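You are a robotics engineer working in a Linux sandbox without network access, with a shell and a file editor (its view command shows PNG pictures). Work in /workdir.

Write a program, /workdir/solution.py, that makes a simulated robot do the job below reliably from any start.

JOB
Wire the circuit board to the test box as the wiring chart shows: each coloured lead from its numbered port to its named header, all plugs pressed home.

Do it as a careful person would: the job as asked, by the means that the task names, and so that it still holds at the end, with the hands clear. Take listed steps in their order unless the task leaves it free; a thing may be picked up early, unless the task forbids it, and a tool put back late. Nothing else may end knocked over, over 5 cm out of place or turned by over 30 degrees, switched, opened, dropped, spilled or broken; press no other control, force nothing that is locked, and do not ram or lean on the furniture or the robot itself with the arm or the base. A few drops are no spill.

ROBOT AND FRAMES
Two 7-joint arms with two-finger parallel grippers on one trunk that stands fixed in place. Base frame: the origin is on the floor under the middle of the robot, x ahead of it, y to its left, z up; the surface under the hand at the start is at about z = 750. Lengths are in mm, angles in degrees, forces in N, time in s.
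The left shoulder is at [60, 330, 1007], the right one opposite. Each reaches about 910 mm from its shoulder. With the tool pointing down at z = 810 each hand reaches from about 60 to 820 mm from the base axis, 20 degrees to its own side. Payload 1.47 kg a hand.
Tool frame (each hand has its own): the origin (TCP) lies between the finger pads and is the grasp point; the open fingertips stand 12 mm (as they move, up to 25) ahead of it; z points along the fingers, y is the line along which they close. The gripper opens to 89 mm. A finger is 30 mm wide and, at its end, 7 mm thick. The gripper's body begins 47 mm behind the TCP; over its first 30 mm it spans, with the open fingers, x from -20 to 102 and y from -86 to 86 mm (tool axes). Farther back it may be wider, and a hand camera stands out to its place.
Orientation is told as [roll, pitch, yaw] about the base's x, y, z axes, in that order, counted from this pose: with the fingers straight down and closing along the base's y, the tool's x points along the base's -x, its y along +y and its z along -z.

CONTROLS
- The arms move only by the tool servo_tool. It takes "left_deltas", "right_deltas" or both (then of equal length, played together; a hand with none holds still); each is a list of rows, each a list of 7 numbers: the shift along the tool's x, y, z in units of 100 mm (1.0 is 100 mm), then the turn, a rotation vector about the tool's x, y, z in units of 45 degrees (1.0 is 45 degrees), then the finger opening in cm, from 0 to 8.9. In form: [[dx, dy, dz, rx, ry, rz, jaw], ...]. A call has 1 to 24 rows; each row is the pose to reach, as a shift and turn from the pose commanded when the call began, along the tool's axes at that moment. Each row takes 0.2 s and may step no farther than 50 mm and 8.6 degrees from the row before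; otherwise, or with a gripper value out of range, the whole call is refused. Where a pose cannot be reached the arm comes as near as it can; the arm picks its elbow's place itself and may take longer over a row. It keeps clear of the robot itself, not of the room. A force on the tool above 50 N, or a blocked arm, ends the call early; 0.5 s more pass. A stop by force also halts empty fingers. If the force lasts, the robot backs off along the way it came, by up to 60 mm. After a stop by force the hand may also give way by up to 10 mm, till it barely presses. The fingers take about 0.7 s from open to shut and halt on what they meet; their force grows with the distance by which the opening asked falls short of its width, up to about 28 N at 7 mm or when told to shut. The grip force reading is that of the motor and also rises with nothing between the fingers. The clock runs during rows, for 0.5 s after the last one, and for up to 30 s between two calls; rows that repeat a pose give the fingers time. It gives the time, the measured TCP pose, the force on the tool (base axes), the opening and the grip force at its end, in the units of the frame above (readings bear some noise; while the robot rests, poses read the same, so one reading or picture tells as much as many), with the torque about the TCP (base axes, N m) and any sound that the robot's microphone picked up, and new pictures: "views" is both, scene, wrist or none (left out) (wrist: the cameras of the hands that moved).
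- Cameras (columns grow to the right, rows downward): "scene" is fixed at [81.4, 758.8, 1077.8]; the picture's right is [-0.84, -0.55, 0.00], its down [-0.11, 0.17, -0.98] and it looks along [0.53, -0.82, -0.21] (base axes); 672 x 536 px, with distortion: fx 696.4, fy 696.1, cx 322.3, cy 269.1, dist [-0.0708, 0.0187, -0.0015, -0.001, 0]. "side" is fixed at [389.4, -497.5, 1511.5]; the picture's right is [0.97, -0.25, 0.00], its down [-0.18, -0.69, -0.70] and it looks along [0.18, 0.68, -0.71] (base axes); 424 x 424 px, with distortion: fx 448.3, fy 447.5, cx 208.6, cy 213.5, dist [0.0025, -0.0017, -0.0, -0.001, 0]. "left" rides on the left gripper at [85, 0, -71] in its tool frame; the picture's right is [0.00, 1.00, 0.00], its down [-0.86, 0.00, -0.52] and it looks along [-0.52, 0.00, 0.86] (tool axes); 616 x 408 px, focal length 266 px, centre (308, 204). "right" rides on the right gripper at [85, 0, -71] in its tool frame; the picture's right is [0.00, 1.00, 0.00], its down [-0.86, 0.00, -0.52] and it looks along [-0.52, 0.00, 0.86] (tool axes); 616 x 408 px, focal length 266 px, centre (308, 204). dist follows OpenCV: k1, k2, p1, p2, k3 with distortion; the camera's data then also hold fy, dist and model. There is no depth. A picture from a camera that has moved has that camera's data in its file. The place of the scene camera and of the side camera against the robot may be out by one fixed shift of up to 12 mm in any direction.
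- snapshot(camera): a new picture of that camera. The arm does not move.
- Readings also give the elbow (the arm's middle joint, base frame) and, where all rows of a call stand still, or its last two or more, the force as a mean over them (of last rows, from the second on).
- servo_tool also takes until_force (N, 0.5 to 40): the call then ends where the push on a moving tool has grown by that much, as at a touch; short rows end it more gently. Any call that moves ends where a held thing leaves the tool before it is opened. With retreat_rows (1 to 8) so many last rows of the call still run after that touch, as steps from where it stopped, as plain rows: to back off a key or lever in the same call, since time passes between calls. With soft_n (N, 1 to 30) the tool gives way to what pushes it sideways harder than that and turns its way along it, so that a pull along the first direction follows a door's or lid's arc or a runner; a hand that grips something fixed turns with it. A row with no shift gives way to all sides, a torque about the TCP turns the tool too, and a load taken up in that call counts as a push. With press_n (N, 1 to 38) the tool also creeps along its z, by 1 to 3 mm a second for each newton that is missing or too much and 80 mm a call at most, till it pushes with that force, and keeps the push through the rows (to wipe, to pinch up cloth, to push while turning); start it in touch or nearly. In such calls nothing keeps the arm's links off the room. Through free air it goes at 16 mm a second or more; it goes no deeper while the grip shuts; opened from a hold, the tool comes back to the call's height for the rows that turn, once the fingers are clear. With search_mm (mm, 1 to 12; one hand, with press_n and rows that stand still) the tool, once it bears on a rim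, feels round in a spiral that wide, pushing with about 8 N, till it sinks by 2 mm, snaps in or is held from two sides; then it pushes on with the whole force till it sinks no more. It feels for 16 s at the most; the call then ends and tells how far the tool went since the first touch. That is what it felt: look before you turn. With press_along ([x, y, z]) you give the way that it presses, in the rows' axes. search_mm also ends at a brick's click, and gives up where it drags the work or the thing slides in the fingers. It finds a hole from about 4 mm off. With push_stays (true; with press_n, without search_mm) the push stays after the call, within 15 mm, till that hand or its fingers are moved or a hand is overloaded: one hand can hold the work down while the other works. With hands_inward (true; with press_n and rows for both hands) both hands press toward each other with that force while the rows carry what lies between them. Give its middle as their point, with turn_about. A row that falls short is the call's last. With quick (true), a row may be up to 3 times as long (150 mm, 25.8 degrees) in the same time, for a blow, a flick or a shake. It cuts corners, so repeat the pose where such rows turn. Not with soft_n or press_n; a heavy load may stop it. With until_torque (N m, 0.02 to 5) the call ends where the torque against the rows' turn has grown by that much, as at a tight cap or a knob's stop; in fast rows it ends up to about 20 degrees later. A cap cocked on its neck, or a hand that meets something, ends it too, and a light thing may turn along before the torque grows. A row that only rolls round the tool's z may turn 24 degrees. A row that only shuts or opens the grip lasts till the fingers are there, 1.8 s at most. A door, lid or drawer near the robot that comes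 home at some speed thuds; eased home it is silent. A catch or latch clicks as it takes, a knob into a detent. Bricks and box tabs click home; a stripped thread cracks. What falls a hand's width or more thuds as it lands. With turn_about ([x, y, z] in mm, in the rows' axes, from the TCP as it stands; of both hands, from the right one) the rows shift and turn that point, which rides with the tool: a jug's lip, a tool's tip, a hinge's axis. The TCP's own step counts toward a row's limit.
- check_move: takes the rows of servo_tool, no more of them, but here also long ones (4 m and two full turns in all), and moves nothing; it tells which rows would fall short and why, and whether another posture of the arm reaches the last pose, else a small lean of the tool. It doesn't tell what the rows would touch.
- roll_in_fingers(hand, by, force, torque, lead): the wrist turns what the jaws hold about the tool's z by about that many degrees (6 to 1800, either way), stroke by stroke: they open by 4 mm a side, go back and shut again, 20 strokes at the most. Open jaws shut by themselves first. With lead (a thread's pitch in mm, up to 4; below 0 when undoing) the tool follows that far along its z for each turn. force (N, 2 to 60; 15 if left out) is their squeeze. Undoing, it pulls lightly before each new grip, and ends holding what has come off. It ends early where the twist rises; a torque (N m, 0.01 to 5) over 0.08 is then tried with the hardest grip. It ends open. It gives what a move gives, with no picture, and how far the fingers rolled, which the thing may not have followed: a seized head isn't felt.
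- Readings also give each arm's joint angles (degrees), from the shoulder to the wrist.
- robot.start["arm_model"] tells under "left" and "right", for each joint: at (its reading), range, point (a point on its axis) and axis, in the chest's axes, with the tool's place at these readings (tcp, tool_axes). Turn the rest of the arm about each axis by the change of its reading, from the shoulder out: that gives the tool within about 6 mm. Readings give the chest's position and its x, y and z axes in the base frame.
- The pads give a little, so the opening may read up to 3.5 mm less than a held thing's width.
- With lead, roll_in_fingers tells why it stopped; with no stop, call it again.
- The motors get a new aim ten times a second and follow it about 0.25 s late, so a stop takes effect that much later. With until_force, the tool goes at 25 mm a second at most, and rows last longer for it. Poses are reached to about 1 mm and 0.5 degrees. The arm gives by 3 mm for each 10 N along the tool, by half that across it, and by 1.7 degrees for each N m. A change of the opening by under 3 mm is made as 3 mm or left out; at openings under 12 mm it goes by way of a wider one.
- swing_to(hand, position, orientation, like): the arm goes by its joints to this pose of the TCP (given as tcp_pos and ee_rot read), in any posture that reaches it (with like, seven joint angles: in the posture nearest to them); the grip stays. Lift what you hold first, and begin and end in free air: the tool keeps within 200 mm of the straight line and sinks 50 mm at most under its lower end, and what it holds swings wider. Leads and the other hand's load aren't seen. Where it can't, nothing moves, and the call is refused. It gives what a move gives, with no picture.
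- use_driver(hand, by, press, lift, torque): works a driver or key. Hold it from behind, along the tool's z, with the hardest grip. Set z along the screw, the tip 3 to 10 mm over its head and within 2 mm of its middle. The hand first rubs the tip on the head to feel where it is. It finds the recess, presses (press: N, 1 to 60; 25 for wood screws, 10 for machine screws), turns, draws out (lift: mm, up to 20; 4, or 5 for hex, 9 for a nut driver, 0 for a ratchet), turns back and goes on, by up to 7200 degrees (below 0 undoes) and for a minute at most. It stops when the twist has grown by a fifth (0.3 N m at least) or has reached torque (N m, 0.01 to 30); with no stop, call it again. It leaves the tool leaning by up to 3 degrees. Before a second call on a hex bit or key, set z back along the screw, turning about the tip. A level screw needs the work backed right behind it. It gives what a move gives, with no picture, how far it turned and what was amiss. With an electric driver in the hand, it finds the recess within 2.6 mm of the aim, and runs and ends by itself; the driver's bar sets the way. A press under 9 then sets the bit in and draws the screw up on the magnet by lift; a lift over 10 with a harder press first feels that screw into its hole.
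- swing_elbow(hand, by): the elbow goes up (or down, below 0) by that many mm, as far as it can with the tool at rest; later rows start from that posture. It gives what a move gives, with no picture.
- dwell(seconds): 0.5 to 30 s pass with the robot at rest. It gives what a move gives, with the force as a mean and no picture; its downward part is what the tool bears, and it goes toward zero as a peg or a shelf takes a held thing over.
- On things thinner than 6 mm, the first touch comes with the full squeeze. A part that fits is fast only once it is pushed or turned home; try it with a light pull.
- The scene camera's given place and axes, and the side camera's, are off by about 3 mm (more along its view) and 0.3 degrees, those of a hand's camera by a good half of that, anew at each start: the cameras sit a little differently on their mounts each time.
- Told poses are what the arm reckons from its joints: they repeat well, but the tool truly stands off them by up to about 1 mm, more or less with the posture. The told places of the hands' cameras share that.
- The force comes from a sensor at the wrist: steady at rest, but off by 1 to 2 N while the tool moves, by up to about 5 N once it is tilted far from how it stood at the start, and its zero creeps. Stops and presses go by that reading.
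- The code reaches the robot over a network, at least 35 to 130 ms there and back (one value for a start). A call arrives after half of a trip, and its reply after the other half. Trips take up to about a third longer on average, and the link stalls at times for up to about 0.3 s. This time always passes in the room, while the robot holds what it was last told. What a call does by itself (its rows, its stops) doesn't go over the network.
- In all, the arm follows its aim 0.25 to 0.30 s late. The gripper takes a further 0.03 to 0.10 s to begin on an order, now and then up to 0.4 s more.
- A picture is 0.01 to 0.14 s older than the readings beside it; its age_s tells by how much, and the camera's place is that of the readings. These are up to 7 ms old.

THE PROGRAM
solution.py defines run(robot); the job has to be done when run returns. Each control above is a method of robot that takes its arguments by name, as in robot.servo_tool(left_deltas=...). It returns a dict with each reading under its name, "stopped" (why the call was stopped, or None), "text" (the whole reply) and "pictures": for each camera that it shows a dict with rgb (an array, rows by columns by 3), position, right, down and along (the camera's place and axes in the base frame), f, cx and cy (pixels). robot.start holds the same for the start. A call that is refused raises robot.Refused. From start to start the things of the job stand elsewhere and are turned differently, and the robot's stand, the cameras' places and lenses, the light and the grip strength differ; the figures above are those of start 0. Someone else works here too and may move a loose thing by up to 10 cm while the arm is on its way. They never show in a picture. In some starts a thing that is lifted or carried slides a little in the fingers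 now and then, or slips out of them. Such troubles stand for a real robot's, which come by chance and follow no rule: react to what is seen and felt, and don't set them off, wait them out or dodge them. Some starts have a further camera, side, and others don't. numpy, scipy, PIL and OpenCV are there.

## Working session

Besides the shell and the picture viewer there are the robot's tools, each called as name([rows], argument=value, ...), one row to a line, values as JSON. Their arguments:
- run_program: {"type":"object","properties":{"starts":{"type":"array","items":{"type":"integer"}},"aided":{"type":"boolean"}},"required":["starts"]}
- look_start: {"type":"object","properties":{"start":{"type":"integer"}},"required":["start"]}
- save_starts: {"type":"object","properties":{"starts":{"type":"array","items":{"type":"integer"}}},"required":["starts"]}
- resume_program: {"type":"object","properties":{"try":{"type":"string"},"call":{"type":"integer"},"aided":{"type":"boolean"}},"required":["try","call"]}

Start 0 reads:
t: 0.0
left_tcp_pos: [403.3, 227.3, 1048.4]
left_ee_rot: [-0.1, 0.0, 0.1]
left_ft_force: [0.0, 0.0, 0.0]
left_ft_torque: [0.0, 0.0, 0.0]
left_gripper_width: 88.8
left_gripper_force: 0.1
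left_joint angles: [75.1, -36.2, -44.0, 125.2, -24.4, 83.1, -139.7]
left_elbow: [57.9, 477.1, 1266.0]
right_tcp_pos: [370.1, -126.0, 1110.5]
right_ee_rot: [0.1, 0.0, 0.1]
right_ft_force: [0.0, 0.0, 0.0]
right_ft_torque: [0.0, 0.0, 0.0]
right_gripper_width: 88.8
right_gripper_force: 0.1
right_joint angles: [61.6, -22.2, -22.0, 113.4, -8.1, 87.2, -138.7]
right_elbow: [46.0, -397.0, 1297.1]
chest position: [-0.0, 0.1, 1007.0]
chest axes: [[1.0, 0.0, 0.0], [0.0, 1.0, 0.0], [0.0, 0.0, 1.0]]
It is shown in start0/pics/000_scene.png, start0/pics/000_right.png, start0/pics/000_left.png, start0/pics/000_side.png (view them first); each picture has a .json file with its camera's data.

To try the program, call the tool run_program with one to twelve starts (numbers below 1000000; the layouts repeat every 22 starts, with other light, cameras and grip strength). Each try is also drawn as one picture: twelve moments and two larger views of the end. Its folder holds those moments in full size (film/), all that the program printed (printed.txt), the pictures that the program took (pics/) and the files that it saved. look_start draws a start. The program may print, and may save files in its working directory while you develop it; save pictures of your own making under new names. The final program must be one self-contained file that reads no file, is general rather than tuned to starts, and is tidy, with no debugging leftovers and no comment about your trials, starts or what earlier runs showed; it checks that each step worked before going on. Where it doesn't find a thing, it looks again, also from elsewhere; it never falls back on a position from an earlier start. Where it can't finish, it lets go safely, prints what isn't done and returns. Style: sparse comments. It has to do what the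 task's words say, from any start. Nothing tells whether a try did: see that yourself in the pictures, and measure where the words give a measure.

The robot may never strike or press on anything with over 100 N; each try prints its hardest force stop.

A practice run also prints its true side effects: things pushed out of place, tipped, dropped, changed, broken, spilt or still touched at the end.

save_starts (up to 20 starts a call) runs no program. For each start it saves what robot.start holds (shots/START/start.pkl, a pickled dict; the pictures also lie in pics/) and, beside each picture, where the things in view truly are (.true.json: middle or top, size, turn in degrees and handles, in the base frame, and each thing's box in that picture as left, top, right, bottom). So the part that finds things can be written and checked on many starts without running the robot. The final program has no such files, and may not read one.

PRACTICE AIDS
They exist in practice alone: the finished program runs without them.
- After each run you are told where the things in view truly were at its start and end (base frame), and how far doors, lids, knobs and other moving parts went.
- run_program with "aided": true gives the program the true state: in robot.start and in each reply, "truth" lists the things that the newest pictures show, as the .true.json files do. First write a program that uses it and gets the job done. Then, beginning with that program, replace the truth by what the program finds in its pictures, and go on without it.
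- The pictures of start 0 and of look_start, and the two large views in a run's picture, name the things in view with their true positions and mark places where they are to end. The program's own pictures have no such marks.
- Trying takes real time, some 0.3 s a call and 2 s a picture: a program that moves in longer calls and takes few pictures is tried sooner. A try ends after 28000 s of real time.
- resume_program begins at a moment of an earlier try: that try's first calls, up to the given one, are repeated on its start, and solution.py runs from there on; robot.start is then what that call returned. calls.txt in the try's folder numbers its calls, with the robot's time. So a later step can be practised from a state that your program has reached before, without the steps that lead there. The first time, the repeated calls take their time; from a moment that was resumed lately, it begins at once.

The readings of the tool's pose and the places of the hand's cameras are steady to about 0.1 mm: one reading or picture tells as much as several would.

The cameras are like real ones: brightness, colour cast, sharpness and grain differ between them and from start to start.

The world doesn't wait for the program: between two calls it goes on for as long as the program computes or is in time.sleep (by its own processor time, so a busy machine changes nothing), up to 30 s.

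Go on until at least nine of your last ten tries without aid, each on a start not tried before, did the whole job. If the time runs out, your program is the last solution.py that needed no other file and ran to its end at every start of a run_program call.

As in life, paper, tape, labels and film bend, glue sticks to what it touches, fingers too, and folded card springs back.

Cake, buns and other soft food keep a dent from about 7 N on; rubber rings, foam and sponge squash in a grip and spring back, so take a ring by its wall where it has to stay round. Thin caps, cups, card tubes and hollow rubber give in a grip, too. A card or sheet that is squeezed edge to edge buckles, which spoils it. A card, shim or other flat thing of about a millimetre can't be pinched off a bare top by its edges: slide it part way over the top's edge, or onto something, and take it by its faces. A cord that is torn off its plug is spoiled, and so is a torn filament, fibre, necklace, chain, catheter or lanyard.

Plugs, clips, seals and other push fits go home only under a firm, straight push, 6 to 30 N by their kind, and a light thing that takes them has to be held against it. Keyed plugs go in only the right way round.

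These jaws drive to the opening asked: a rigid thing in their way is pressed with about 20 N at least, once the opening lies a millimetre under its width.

```bash
cd /workdir; ls -laR . | head -50; cat start0/pics/*.json
```

```text
.:
total 16
drwxr-xr-x  4 agent agent 4096 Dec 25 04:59 .
drwxr-xr-x 22 root  root  4096 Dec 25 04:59 ..
drwxr-xr-x  2 agent agent 4096 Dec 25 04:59 pics
drwxr-xr-x  3 agent agent 4096 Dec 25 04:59 start0

./pics:
total 8
drwxr-xr-x 2 agent agent 4096 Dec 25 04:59 .
drwxr-xr-x 4 agent agent 4096 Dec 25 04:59 ..

./start0:
total 12
drwxr-xr-x 3 agent agent 4096 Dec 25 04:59 .
drwxr-xr-x 4 agent agent 4096 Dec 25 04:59 ..
drwxr-xr-x 2 agent agent 4096 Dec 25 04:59 pics

./start0/pics:
total 1472
drwxr-xr-x 2 agent agent   4096 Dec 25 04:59 .
drwxr-xr-x 3 agent agent   4096 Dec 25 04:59 ..
-rw-r--r-- 1 agent agent    194 Jan  1  1970 000_left.json
-rw-r--r-- 1 agent agent 336050 Jan  1  1970 000_left.png
-rw-r--r-- 1 agent agent    193 Jan  1  1970 000_right.json
-rw-r--r-- 1 agent agent 352948 Jan  1  1970 000_right.png
-rw-r--r-- 1 agent agent    275 Jan  1  1970 000_scene.json
-rw-r--r-- 1 agent agent 487682 Jan  1  1970 000_scene.png
-rw-r--r-- 1 agent agent    273 Jan  1  1970 000_side.json
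-rw-r--r-- 1 agent agent 294700 Jan  1  1970 000_side.png
{"position": [318.1, 226.5, 1118.5], "right": [-0.0021, 1.0, -0.0001], "down": [0.8561, 0.0018, 0.5167], "along": [0.5167, 0.0011, -0.8561], "f": 265.7, "cx": 308.0, "cy": 204.0, "age_s": 0.027}{"position": [285.1, -125.7, 1181.1], "right": [-0.0026, 1.0, 0.0023], "down": [0.8563, 0.001, 0.5164], "along": [0.5164, 0.0033, -0.8563], "f": 265.7, "cx": 308.0, "cy": 204.0, "age_s": 0.018}{"position": [81.4, 758.8, 1077.8], "right": [-0.8379, -0.5459, 0.0], "down": [-0.1136, 0.1744, -0.9781], "along": [0.5339, -0.8195, -0.2081], "f": 696.4, "cx": 322.3, "cy": 269.1, "fy": 696.1, "dist": [-0.0708, 0.0187, -0.0015, -0.001, 0], "model": "radial", "age_s": 0.075}{"position": [389.4, -497.5, 1511.5], "right": [0.9671, -0.2544, 0.0], "down": [-0.1805, -0.6864, -0.7045], "along": [0.1792, 0.6813, -0.7097], "f": 448.3, "cx": 208.6, "cy": 213.5, "fy": 447.5, "dist": [0.0025, -0.0017, -0.0, -0.001, 0], "model": "radial", "age_s": 0.095}
```

View /workdir/start0/pics/000_scene.png

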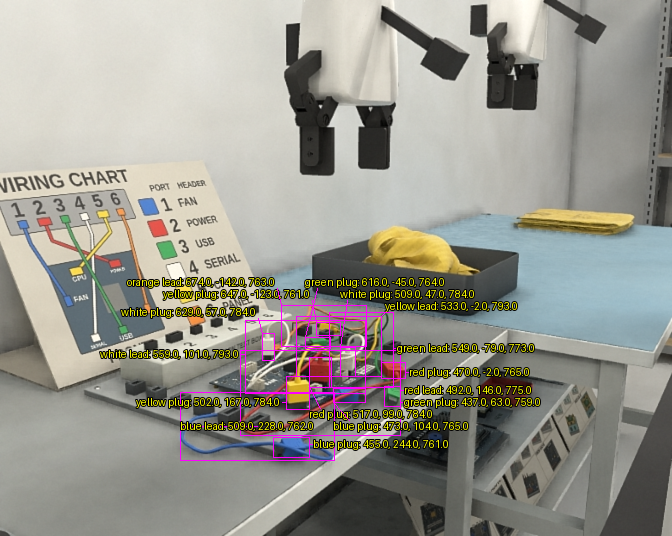

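View /workdir/start0/pics/000_right.png

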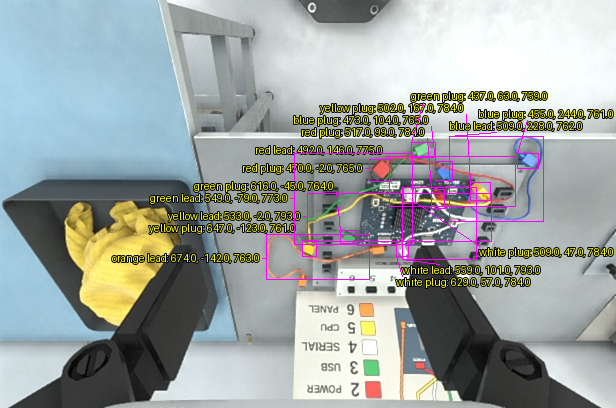

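View /workdir/start0/pics/000_left.png

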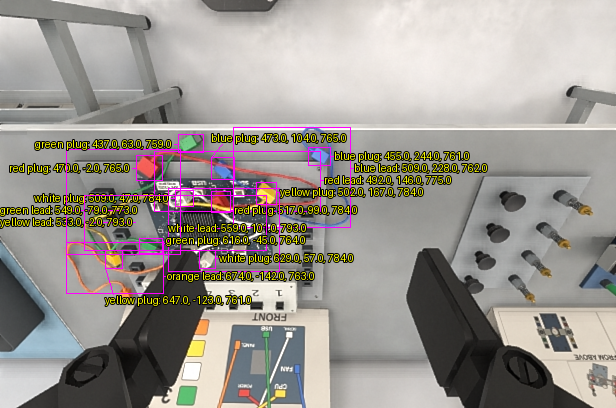

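View /workdir/start0/pics/000_side.png

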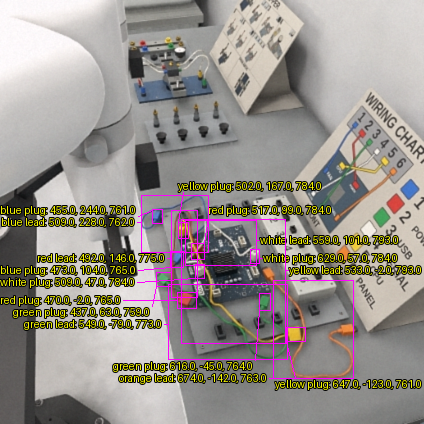

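save_starts(starts=[0,1,2,3,4,5,6,7,8,9,10,11,12,13,14,15,16,17,18,19])

```text
shots/0: start.pkl, pics/000_scene.true.json, pics/000_right.true.json, pics/000_left.true.json, pics/000_side.true.json
shots/1: start.pkl, pics/000_scene.true.json, pics/000_right.true.json, pics/000_left.true.json, pics/000_side.true.json
shots/2: start.pkl, pics/000_scene.true.json, pics/000_right.true.json, pics/000_left.true.json, pics/000_side.true.json
shots/3: start.pkl, pics/000_scene.true.json, pics/000_right.true.json, pics/000_left.true.json, pics/000_side.true.json
shots/4: start.pkl, pics/000_scene.true.json, pics/000_right.true.json, pics/000_left.true.json, pics/000_side.true.json
shots/5: start.pkl, pics/000_scene.true.json, pics/000_right.true.json, pics/000_left.true.json, pics/000_side.true.json
shots/6: start.pkl, pics/000_scene.true.json, pics/000_right.true.json, pics/000_left.true.json, pics/000_side.true.json
shots/7: start.pkl, pics/000_scene.true.json, pics/000_right.true.json, pics/000_left.true.json, pics/000_side.true.json
shots/8: start.pkl, pics/000_scene.true.json, pics/000_right.true.json, pics/000_left.true.json, pics/000_side.true.json
shots/9: start.pkl, pics/000_scene.true.json, pics/000_right.true.json, pics/000_left.true.json, pics/000_side.true.json
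shots/10: start.pkl, pics/000_scene.true.json, pics/000_right.true.json, pics/000_left.true.json, pics/000_side.true.json
shots/11: start.pkl, pics/000_scene.true.json, pics/000_right.true.json, pics/000_left.true.json, pics/000_side.true.json
shots/12: start.pkl, pics/000_scene.true.json, pics/000_right.true.json, pics/000_left.true.json, pics/000_side.true.json
shots/13: start.pkl, pics/000_scene.true.json, pics/000_right.true.json, pics/000_left.true.json, pics/000_side.true.json
shots/14: start.pkl, pics/000_scene.true.json, pics/000_right.true.json, pics/000_left.true.json, pics/000_side.true.json
shots/15: start.pkl, pics/000_scene.true.json, pics/000_right.true.json, pics/000_left.true.json, pics/000_side.true.json
shots/16: start.pkl, pics/000_scene.true.json, pics/000_right.true.json, pics/000_left.true.json, pics/000_side.true.json
shots/17: start.pkl, pics/000_scene.true.json, pics/000_right.true.json, pics/000_left.true.json, pics/000_side.true.json
shots/18: start.pkl, pics/000_scene.true.json, pics/000_right.true.json, pics/000_left.true.json, pics/000_side.true.json
shots/19: start.pkl, pics/000_scene.true.json, pics/000_right.true.json, pics/000_left.true.json, pics/000_side.true.json
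```

```bash
cd /workdir; nproc; free -g; python3 -c "import sys,numpy,scipy,cv2,PIL;print(sys.version,numpy.__version__,scipy.__version__,cv2.__version__,PIL.__version__)"; pip list 2>/dev/null | head -60; fc-list | head
```

```text
2
               total        used        free      shared  buff/cache   available
Mem:               3           0           3           0           0           3
Swap:              0           0           0
3.13.15 (main, Aug  5 2026, 12:25:43) [GCC 15.3.0] 2.3.5 1.16.1 4.12.0 12.3.0bash: fc-list: command not found
```

```bash
cd /workdir; ls -R shots/0; for f in shots/0/pics/*.true.json; do echo $f; cat $f; echo; done; python3 -c "
import pickle
d=pickle.load(open('shots/0/start.pkl','rb'))
for k,v in d.items():
    if k=='pictures':
        for c,p in v.items(): print(c,{a:(b.shape if a=='rgb' else b) for a,b in p.items()})
    else: print(k,v)
"
```

```text
shots/0:
pics
start.pkl

shots/0/pics:
000_left.json
000_left.png
000_left.true.json
000_right.json
000_right.png
000_right.true.json
000_scene.json
000_scene.png
000_scene.true.json
000_side.json
000_side.png
000_side.true.json
shots/0/pics/000_left.true.json
{"time_s": 0.0, "things": [{"name": "red lead", "centre": [492.0, 146.0, 775.0], "corners": [[506.0, 239.0, 761.0], [451.0, 17.0, 762.0], [456.0, 10.0, 762.0], [524.0, 240.0, 766.0]], "top_z": 813.0, "box": [154, 151, 320, 211]}, {"name": "red plug", "centre": [470.0, -2.0, 765.0], "size": [24.0, 12.0, 37.0], "yaw": -130.0, "tilt": 98, "foot_top_z": [755.0, 775.0], "box": [136, 155, 162, 180]}, {"name": "red plug", "centre": [517.0, 99.0, 784.0], "size": [24.0, 12.0, 37.0], "yaw": 23.0, "tilt": 3, "foot_top_z": [765.0, 803.0], "box": [211, 191, 230, 212]}, {"name": "blue lead", "centre": [509.0, 228.0, 762.0], "corners": [[559.0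, 292.0, 760.0], [419.0, 240.0, 757.0], [486.0, 117.0, 767.0], [567.0, 211.0, 760.0]], "top_z": 770.0, "box": [233, 127, 350, 227]}, {"name": "blue plug", "centre": [455.0, 244.0, 761.0], "size": [16.0, 12.0, 37.0], "yaw": -33.0, "tilt": 100, "foot_top_z": [750.0, 772.0], "box": [308, 147, 330, 165]}, {"name": "blue plug", "centre": [473.0, 104.0, 765.0], "size": [16.0, 12.0, 37.0], "yaw": 134.0, "tilt": 83, "foot_top_z": [757.0, 774.0], "box": [211, 157, 234, 179]}, {"name": "white lead", "centre": [559.0, 101.0, 793.0], "corners": [[562.0, 179.0, 780.0], [484.0, 52.0, 812.0], [610.0, 46.0, 819.0], [629.0, 57.0, 803.0]], "top_z": 820.0, "box": [168, 188, 279, 271]}, {"name": "white plug", "centre": [629.0, 57.0, 784.0], "size": [16.0, 12.0, 37.0], "yaw": 33.0, "tilt": 0, "foot_top_z": [766.0, 803.0], "box": [199, 250, 215, 268]}, {"name": "white plug", "centre": [509.0, 47.0, 784.0], "size": [16.0, 12.0, 37.0], "yaw": 14.0, "tilt": 0, "foot_top_z": [766.0, 803.0], "box": [175, 190, 193, 206]}, {"name": "yellow lead", "centre": [533.0, -2.0, 793.0], "corners": [[502.0, 167.0, 803.0], [502.0, 167.0, 807.0], [579.0, -124.0, 770.0], [629.0, -121.0, 761.0]], "top_z": 829.0, "box": [84, 195, 266, 250]}, {"name": "yellow plug", "centre": [647.0, -123.0, 761.0], "size": [24.0, 12.0, 37.0], "yaw": -96.0, "tilt": 90, "foot_top_z": [750.0, 772.0], "box": [105, 250, 122, 268]}, {"name": "yellow plug", "centre": [502.0, 167.0, 784.0], "size": [24.0, 12.0, 37.0], "yaw": -130.0, "tilt": 0, "foot_top_z": [766.0, 803.0], "box": [256, 182, 276, 204]}, {"name": "green lead", "centre": [549.0, -79.0, 773.0], "corners": [[445.0, 46.0, 760.0], [445.0, 46.0, 760.0], [558.0, -147.0, 775.0], [628.0, -132.0, 766.0]], "top_z": 802.0, "box": [66, 149, 180, 254]}, {"name": "green plug", "centre": [437.0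, 63.0, 759.0], "size": [16.0, 12.0, 37.0], "yaw": 28.0, "tilt": 87, "foot_top_z": [750.0, 768.0], "box": [178, 134, 203, 152]}, {"name": "green plug", "centre": [616.0, -45.0, 764.0], "size": [16.0, 12.0, 37.0], "yaw": -35.0, "tilt": 90, "foot_top_z": [758.0, 770.0], "box": [139, 238, 162, 253]}, {"name": "orange lead", "centre": [674.0, -142.0, 763.0], "corners": [[651.0, 0.0, 764.0], [621.0, -192.0, 754.0], [716.0, -210.0, 760.0], [651.0, 0.0, 764.0]], "top_z": 775.0, "box": [66, 242, 163, 293]}]}
shots/0/pics/000_right.true.json
{"time_s": 0.0, "things": [{"name": "red lead", "centre": [492.0, 146.0, 775.0], "corners": [[506.0, 239.0, 761.0], [451.0, 17.0, 762.0], [456.0, 10.0, 762.0], [524.0, 240.0, 766.0]], "top_z": 813.0, "box": [389, 156, 515, 206]}, {"name": "red plug", "centre": [470.0, -2.0, 765.0], "size": [24.0, 12.0, 37.0], "yaw": -130.0, "tilt": 98, "foot_top_z": [755.0, 775.0], "box": [369, 159, 391, 181]}, {"name": "red plug", "centre": [517.0, 99.0, 784.0], "size": [24.0, 12.0, 37.0], "yaw": 23.0, "tilt": 3, "foot_top_z": [765.0, 803.0], "box": [431, 189, 444, 208]}, {"name": "blue lead", "centre": [509.0, 228.0, 762.0], "corners": [[559.0, 292.0, 760.0], [419.0, 240.0, 757.0], [486.0, 117.0, 767.0], [567.0, 211.0, 760.0]], "top_z": 770.0, "box": [449, 136, 543, 221]}, {"name": "blue plug", "centre": [455.0, 244.0, 761.0], "size": [16.0, 12.0, 37.0], "yaw": -33.0, "tilt": 100, "foot_top_z": [750.0, 772.0], "box": [517, 153, 538, 168]}, {"name": "blue plug", "centre": [473.0, 104.0, 765.0], "size": [16.0, 12.0, 37.0], "yaw": 134.0, "tilt": 83, "foot_top_z": [757.0, 774.0], "box": [435, 161, 452, 180]}, {"name": "white lead", "centre": [559.0, 101.0, 793.0], "corners": [[562.0, 179.0, 780.0], [484.0, 52.0, 812.0], [610.0, 46.0, 819.0], [629.0, 57.0, 803.0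]], "top_z": 820.0, "box": [402, 187, 476, 259]}, {"name": "white plug", "centre": [629.0, 57.0, 784.0], "size": [16.0, 12.0, 37.0], "yaw": 33.0, "tilt": 0, "foot_top_z": [766.0, 803.0], "box": [396, 241, 408, 256]}, {"name": "white plug", "centre": [509.0, 47.0, 784.0], "size": [16.0, 12.0, 37.0], "yaw": 14.0, "tilt": 0, "foot_top_z": [766.0, 803.0], "box": [403, 187, 415, 202]}, {"name": "yellow lead", "centre": [533.0, -2.0, 793.0], "corners": [[502.0, 167.0, 803.0], [502.0, 167.0, 807.0], [579.0, -124.0, 770.0], [629.0, -121.0, 761.0]], "top_z": 829.0, "box": [307, 193, 491, 241]}, {"name": "yellow plug", "centre": [647.0, -123.0, 761.0], "size": [24.0, 12.0, 37.0], "yaw": -96.0, "tilt": 90, "foot_top_z": [750.0, 772.0], "box": [302, 240, 316, 256]}, {"name": "yellow plug", "centre": [502.0, 167.0, 784.0], "size": [24.0, 12.0, 37.0], "yaw": -130.0, "tilt": 0, "foot_top_z": [766.0, 803.0], "box": [470, 182, 490, 200]}, {"name": "green lead", "centre": [549.0, -79.0, 773.0], "corners": [[445.0, 46.0, 760.0], [445.0, 46.0, 760.0], [558.0, -147.0, 775.0], [628.0, -132.0, 766.0]], "top_z": 802.0, "box": [294, 153, 412, 244]}, {"name": "green plug", "centre": [437.0, 63.0, 759.0], "size": [16.0, 12.0, 37.0], "yaw": 28.0, "tilt": 87, "foot_top_z": [750.0, 768.0], "box": [411, 142, 435, 157]}, {"name": "green plug", "centre": [616.0, -45.0, 764.0], "size": [16.0, 12.0, 37.0], "yaw": -35.0, "tilt": 90, "foot_top_z": [758.0, 770.0], "box": [340, 230, 357, 243]}, {"name": "orange lead", "centre": [674.0, -142.0, 763.0], "corners": [[651.0, 0.0, 764.0], [621.0, -192.0, 754.0], [716.0, -210.0, 760.0], [651.0, 0.0, 764.0]], "top_z": 775.0, "box": [266, 234, 369, 279]}]}
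shots/0/pics/000_scene.true.json
{"time_s": 0.0, "things": [{"name": "red lead", "centre": [492.0, 146.0, 775.0], "corners": [[506.0, 239.0, 761.0], [451.0, 17.0, 762.0], [456.0, 10.0, 762.0], [524.0, 240.0, 766.0]], "top_z": 813.0, "box": [240, 350, 400, 435]}, {"name": "red plug", "centre": [470.0, -2.0, 765.0], "size": [24.0, 12.0, 37.0], "yaw": -130.0, "tilt": 98, "foot_top_z": [755.0, 775.0], "box": [381, 362, 405, 378]}, {"name": "red plug", "centre": [517.0, 99.0, 784.0], "size": [24.0, 12.0, 37.0], "yaw": 23.0, "tilt": 3, "foot_top_z": [765.0, 803.0], "box": [309, 357, 331, 387]}, {"name": "blue lead", "centre": [509.0, 228.0, 762.0], "corners": [[559.0, 292.0, 760.0], [419.0, 240.0, 757.0], [486.0, 117.0, 767.0], [567.0, 211.0, 760.0]], "top_z": 770.0, "box": [180, 392, 334, 460]}, {"name": "blue plug", "centre": [455.0, 244.0, 761.0], "size": [16.0, 12.0, 37.0], "yaw": -33.0, "tilt": 100, "foot_top_z": [750.0, 772.0], "box": [273, 437, 309, 457]}, {"name": "blue plug", "centre": [473.0, 104.0, 765.0], "size": [16.0, 12.0, 37.0], "yaw": 134.0, "tilt": 83, "foot_top_z": [757.0, 774.0], "box": [333, 388, 365, 402]}, {"name": "white lead", "centre": [559.0, 101.0, 793.0], "corners": [[562.0, 179.0, 780.0], [484.0, 52.0, 812.0], [610.0, 46.0, 819.0], [629.0, 57.0, 803.0]], "top_z": 820.0, "box": [245, 320, 365, 393]}, {"name": "white plug", "centre": [629.0, 57.0, 784.0], "size": [16.0, 12.0, 37.0], "yaw": 33.0, "tilt": 0, "foot_top_z": [766.0, 803.0], "box": [262, 333, 274, 360]}, {"name": "white plug", "centre": [509.0, 47.0, 784.0], "size": [16.0, 12.0, 37.0], "yaw": 14.0, "tilt": 0, "foot_top_z": [766.0, 803.0], "box": [340, 347, 355, 376]}, {"name": "yellow lead", "centre": [533.0, -2.0, 793.0], "corners": [[502.0, 167.0, 803.0], [502.0, 167.0, 807.0], [579.0,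 -124.0, 770.0], [629.0, -121.0, 761.0]], "top_z": 829.0, "box": [296, 316, 381, 376]}, {"name": "yellow plug", "centre": [647.0, -123.0, 761.0], "size": [24.0, 12.0, 37.0], "yaw": -96.0, "tilt": 90, "foot_top_z": [750.0, 772.0], "box": [316, 322, 340, 335]}, {"name": "yellow plug", "centre": [502.0, 167.0, 784.0], "size": [24.0, 12.0, 37.0], "yaw": -130.0, "tilt": 0, "foot_top_z": [766.0, 803.0], "box": [286, 376, 309, 409]}, {"name": "green lead", "centre": [549.0, -79.0, 773.0], "corners": [[445.0, 46.0, 760.0], [445.0, 46.0, 760.0], [558.0, -147.0, 775.0], [628.0, -132.0, 766.0]], "top_z": 802.0, "box": [329, 312, 393, 387]}, {"name": "green plug", "centre": [437.0, 63.0, 759.0], "size": [16.0, 12.0, 37.0], "yaw": 28.0, "tilt": 87, "foot_top_z": [750.0, 768.0], "box": [384, 386, 400, 406]}, {"name": "green plug", "centre": [616.0, -45.0, 764.0], "size": [16.0, 12.0, 37.0], "yaw": -35.0, "tilt": 90, "foot_top_z": [758.0, 770.0], "box": [305, 337, 330, 348]}, {"name": "orange lead", "centre": [674.0, -142.0, 763.0], "corners": [[651.0, 0.0, 764.0], [621.0, -192.0, 754.0], [716.0, -210.0, 760.0], [651.0, 0.0, 764.0]], "top_z": 775.0, "box": [281, 305, 366, 346]}]}
shots/0/pics/000_side.true.json
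{"time_s": 0.0, "things": [{"name": "red lead", "centre": [492.0, 146.0, 775.0], "corners": [[506.0, 239.0, 761.0], [451.0, 17.0, 762.0], [456.0, 10.0, 762.0], [524.0, 240.0, 766.0]], "top_z": 813.0, "box": [171, 210, 197, 297]}, {"name": "red plug", "centre": [470.0, -2.0, 765.0], "size": [24.0, 12.0, 37.0], "yaw": -130.0, "tilt": 98, "foot_top_z": [755.0, 775.0], "box": [177, 292, 196, 308]}, {"name": "red plug", "centre": [517.0, 99.0, 784.0], "size": [24.0, 12.0, 37.0], "yaw": 23.0, "tilt": 3, "foot_top_z": [765.0, 803.0], "box": [191, 243, 204, 259]}, {"name": "blue lead", "centre": [509.0, 228.0, 762.0], "corners": [[559.0, 292.0, 760.0], [419.0, 240.0, 757.0], [486.0, 117.0, 767.0], [567.0, 211.0, 760.0]], "top_z": 770.0, "box": [141, 195, 208, 252]}, {"name": "blue plug", "centre": [455.0, 244.0, 761.0], "size": [16.0, 12.0, 37.0], "yaw": -33.0, "tilt": 100, "foot_top_z": [750.0, 772.0], "box": [152, 209, 162, 223]}, {"name": "blue plug", "centre": [473.0, 104.0, 765.0], "size": [16.0, 12.0, 37.0], "yaw": 134.0, "tilt": 83, "foot_top_z": [757.0, 774.0], "box": [170, 251, 183, 267]}, {"name": "white lead", "centre": [559.0, 101.0, 793.0], "corners": [[562.0, 179.0, 780.0], [484.0, 52.0, 812.0], [610.0, 46.0, 819.0], [629.0, 57.0, 803.0]], "top_z": 820.0, "box": [185, 220, 256, 265]}, {"name": "white plug", "centre": [629.0, 57.0, 784.0], "size": [16.0, 12.0, 37.0], "yaw": 33.0, "tilt": 0, "foot_top_z": [766.0, 803.0], "box": [250, 249, 259, 263]}, {"name": "white plug", "centre": [509.0, 47.0, 784.0], "size": [16.0, 12.0, 37.0], "yaw": 14.0, "tilt": 0, "foot_top_z": [766.0, 803.0], "box": [195, 264, 204, 278]}, {"name": "yellow lead", "centre": [533.0, -2.0, 793.0], "corners": [[502.0, 167.0, 803.0], [502.0, 167.0, 807.0], [579.0, -124.0, 770.0], [629.0, -121.0, 761.0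]], "top_z": 829.0, "box": [181, 219, 285, 343]}, {"name": "yellow plug", "centre": [647.0, -123.0, 761.0], "size": [24.0, 12.0, 37.0], "yaw": -96.0, "tilt": 90, "foot_top_z": [750.0, 772.0], "box": [286, 327, 305, 341]}, {"name": "yellow plug", "centre": [502.0, 167.0, 784.0], "size": [24.0, 12.0, 37.0], "yaw": -130.0, "tilt": 0, "foot_top_z": [766.0, 803.0], "box": [178, 222, 188, 238]}, {"name": "green lead", "centre": [549.0, -79.0, 773.0], "corners": [[445.0, 46.0, 760.0], [445.0, 46.0, 760.0], [558.0, -147.0, 775.0], [628.0, -132.0, 766.0]], "top_z": 802.0, "box": [168, 284, 287, 359]}, {"name": "green plug", "centre": [437.0, 63.0, 759.0], "size": [16.0, 12.0, 37.0], "yaw": 28.0, "tilt": 87, "foot_top_z": [750.0, 768.0], "box": [156, 272, 171, 286]}, {"name": "green plug", "centre": [616.0, -45.0, 764.0], "size": [16.0, 12.0, 37.0], "yaw": -35.0, "tilt": 90, "foot_top_z": [758.0, 770.0], "box": [259, 293, 270, 310]}, {"name": "orange lead", "centre": [674.0, -142.0, 763.0], "corners": [[651.0, 0.0, 764.0], [621.0, -192.0, 754.0], [716.0, -210.0, 760.0], [651.0, 0.0, 764.0]], "top_z": 775.0, "box": [273, 280, 353, 378]}]}
stopped None
text t: 0.0
left_tcp_pos: [403.3, 227.3, 1048.4]
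left_ee_rot: [-0.1, 0.0, 0.1]
left_ft_force: [0.0, 0.0, 0.0]
left_ft_torque: [0.0, 0.0, 0.0]
left_gripper_width: 88.8
left_gripper_force: 0.1
left_joint angles: [75.1, -36.2, -44.0, 125.2, -24.4, 83.1, -139.7]
left_elbow: [57.9, 477.1, 1266.0]
right_tcp_pos: [370.1, -126.0, 1110.5]
right_ee_rot: [0.1, 0.0, 0.1]
right_ft_force: [0.0, 0.0, 0.0]
right_ft_torque: [0.0, 0.0, 0.0]
right_gripper_width: 88.8
right_gripper_force: 0.1
right_joint angles: [61.6, -22.2, -22.0, 113.4, -8.1, 87.2, -138.7]
right_elbow: [46.0, -397.0, 1297.1]
chest position: [-0.0, 0.1, 1007.0]
chest axes: [[1.0, 0.0, 0.0], [0.0, 1.0, 0.0], [0.0, 0.0, 1.0]]
t 0.0
left_tcp_pos [403.3, 227.3, 1048.4]
left_ee_rot [-0.1, 0.0, 0.1]
left_ft_force [0.0, 0.0, 0.0]
left_ft_torque [0.0, 0.0, 0.0]
left_gripper_width 88.8
left_gripper_force 0.1
left_joint angles [75.1, -36.2, -44.0, 125.2, -24.4, 83.1, -139.7]
left_elbow [57.9, 477.1, 1266.0]
right_tcp_pos [370.1, -126.0, 1110.5]
right_ee_rot [0.1, 0.0, 0.1]
right_ft_force [0.0, 0.0, 0.0]
right_ft_torque [0.0, 0.0, 0.0]
right_gripper_width 88.8
right_gripper_force 0.1
right_joint angles [61.6, -22.2, -22.0, 113.4, -8.1, 87.2, -138.7]
right_elbow [46.0, -397.0, 1297.1]
chest position [-0.0, 0.1, 1007.0]
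chest axes [[1.0, 0.0, 0.0], [0.0, 1.0, 0.0], [0.0, 0.0, 1.0]]
scene {'position': array([  81.4,  758.8, 1077.8]), 'right': array([-0.8379, -0.5459,  0.    ]), 'down': array([-0.1136,  0.1744, -0.9781]), 'along': array([ 0.5339, -0.8195, -0.2081]), 'f': 696.4, 'cx': 322.3, 'cy': 269.1, 'fy': 696.1, 'dist': array([-0.0708,  0.0187, -0.0015, -0.001 ,  0.    ]), 'model': 'radial', 'age_s': 0.075, 'rgb': (536, 672, 3)}
right {'position': array([ 285.1, -125.7, 1181.1]), 'right': array([-0.0026,  1.    ,  0.0023]), 'down': array([0.8563, 0.001 , 0.5164]), 'along': array([ 0.5164,  0.0033, -0.8563]), 'f': 265.7, 'cx': 308.0, 'cy': 204.0, 'age_s': 0.018, 'rgb': (408, 616, 3)}
left {'position': array([ 318.1,  226.5, 1118.5]), 'right': array([-2.1e-03,  1.0e+00, -1.0e-04]), 'down': array([0.8561, 0.0018, 0.5167]), 'along': array([ 0.5167,  0.0011, -0.8561]), 'f': 265.7, 'cx': 308.0, 'cy': 204.0, 'age_s': 0.027, 'rgb': (408, 616, 3)}
side {'position': array([ 389.4, -497.5, 1511.5]), 'right': array([ 0.9671, -0.2544,  0.    ]), 'down': array([-0.1805, -0.6864, -0.7045]), 'along': array([ 0.1792,  0.6813, -0.7097]), 'f': 448.3, 'cx': 208.6, 'cy': 213.5, 'fy': 447.5, 'dist': array([ 0.0025, -0.0017, -0.    , -0.001 ,  0.    ]), 'model': 'radial', 'age_s': 0.095, 'rgb': (424, 424, 3)}
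arm_model {'left': {'at': [75.05, -36.18, -44.0, 125.24, -24.36, 83.15, -139.74], 'range': [[-175.0, 175.0], [-116.0, 118.0], [-175.0, 175.0], [-3.0, 181.0], [-175.0, 175.0], [-95.0, 178.0], [-175.0, 175.0]], 'point': [[60.0, 330.0, 0.0], [60.0, 330.0, 0.0], [15.4, 497.1, 236.5], [58.5, 477.1, 258.8], [345.3, 276.6, 288.2], [345.3, 276.6, 288.2], [403.3, 227.4, 191.2]], 'axis': [[0.0, 0.0, -1.0], [0.9662, 0.2579, 0.0], [0.1523, -0.5704, -0.8071], [0.5504, 0.7272, -0.4101], [-0.7583, 0.641, 0.1188], [0.6455, 0.7638, -0.0007], [0.0, 0.0009, 1.0]], 'slides': [False, False, False, False, False, False, False], 'tcp': [403.3, 227.3, 41.4], 'tool_axes': [[-1.0, -0.001, 0.0], [-0.001, 1.0, -0.0009], [0.0, -0.0009, -1.0]]}, 'right': {'at': [61.55, -22.15, -22.04, 113.42, -8.08, 87.23, -138.68], 'range': [[-175.0, 175.0], [-116.0, 118.0], [-175.0, 175.0], [-3.0, 181.0], [-175.0, 175.0], [-95.0, 178.0], [-175.0, 175.0]], 'point': [[60.0, -330.0, 0.0], [60.0, -330.0, 0.0], [7.4, -427.1, 271.4], [46.2, -396.9, 289.7], [312.8, -176.5, 350.1], [312.8, -176.5, 350.1], [369.9, -126.2, 253.2]], 'axis': [[0.0, 0.0, 1.0], [-0.8793, 0.4763, 0.0], [-0.1796, -0.3315, 0.9262], [-0.6494, 0.7472, 0.1415], [0.7494, 0.6604, -0.0474], [-0.6611, 0.7503, 0.001], [0.0, 0.0014, -1.0]], 'slides': [False, False, False, False, False, False, False], 'tcp': [369.9, -126.0, 103.4], 'tool_axes': [[-1.0, -0.0011, 0.0], [-0.0011, 1.0, 0.0014], [0.0, 0.0014, -1.0]]}}
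```

save_starts(starts=[20,21,22,23])

```text
shots/20: start.pkl, pics/000_scene.true.json, pics/000_right.true.json, pics/000_left.true.json, pics/000_side.true.json
shots/21: start.pkl, pics/000_scene.true.json, pics/000_right.true.json, pics/000_left.true.json, pics/000_side.true.json
shots/22: start.pkl, pics/000_scene.true.json, pics/000_right.true.json, pics/000_left.true.json, pics/000_side.true.json
shots/23: start.pkl, pics/000_scene.true.json, pics/000_right.true.json, pics/000_left.true.json, pics/000_side.true.json
```

```bash
cd /workdir; mkdir -p v; cat > mont.py <<'E'
import sys,cv2,numpy as np
def mont(files,cols,out,scale=1.0,labels=None):
    ims=[cv2.imread(f) if isinstance(f,str) else f for f in files]
    ims=[cv2.resize(i,None,fx=scale,fy=scale,interpolation=cv2.INTER_CUBIC if scale>1 else cv2.INTER_AREA) for i in ims]
    h=max(i.shape[0] for i in ims);w=max(i.shape[1] for i in ims)
    rows=(len(ims)+cols-1)//cols
    M=np.zeros((rows*h,cols*w,3),np.uint8)
    for k,i in enumerate(ims):
        r,c=divmod(k,cols);M[r*h:r*h+i.shape[0],c*w:c*w+i.shape[1]]=i
        if labels: cv2.putText(M,str(labels[k]),(c*w+4,r*h+18),0,0.6,(0,0,255),2)
    cv2.imwrite(out,M)
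E
python3 -c "
from mont import *
mont([f'shots/0/pics/000_{c}.png' for c in ['scene','right','left','side']],2,'v/a.png',1.4)
mont([f'shots/{s}/pics/000_right.png' for s in range(12)],3,'v/b.png',1.0,list(range(12)))
mont([f'shots/{s}/pics/000_scene.png' for s in range(12)],4,'v/c.png',0.75,list(range(12)))
"
```

```text
(no output)
```

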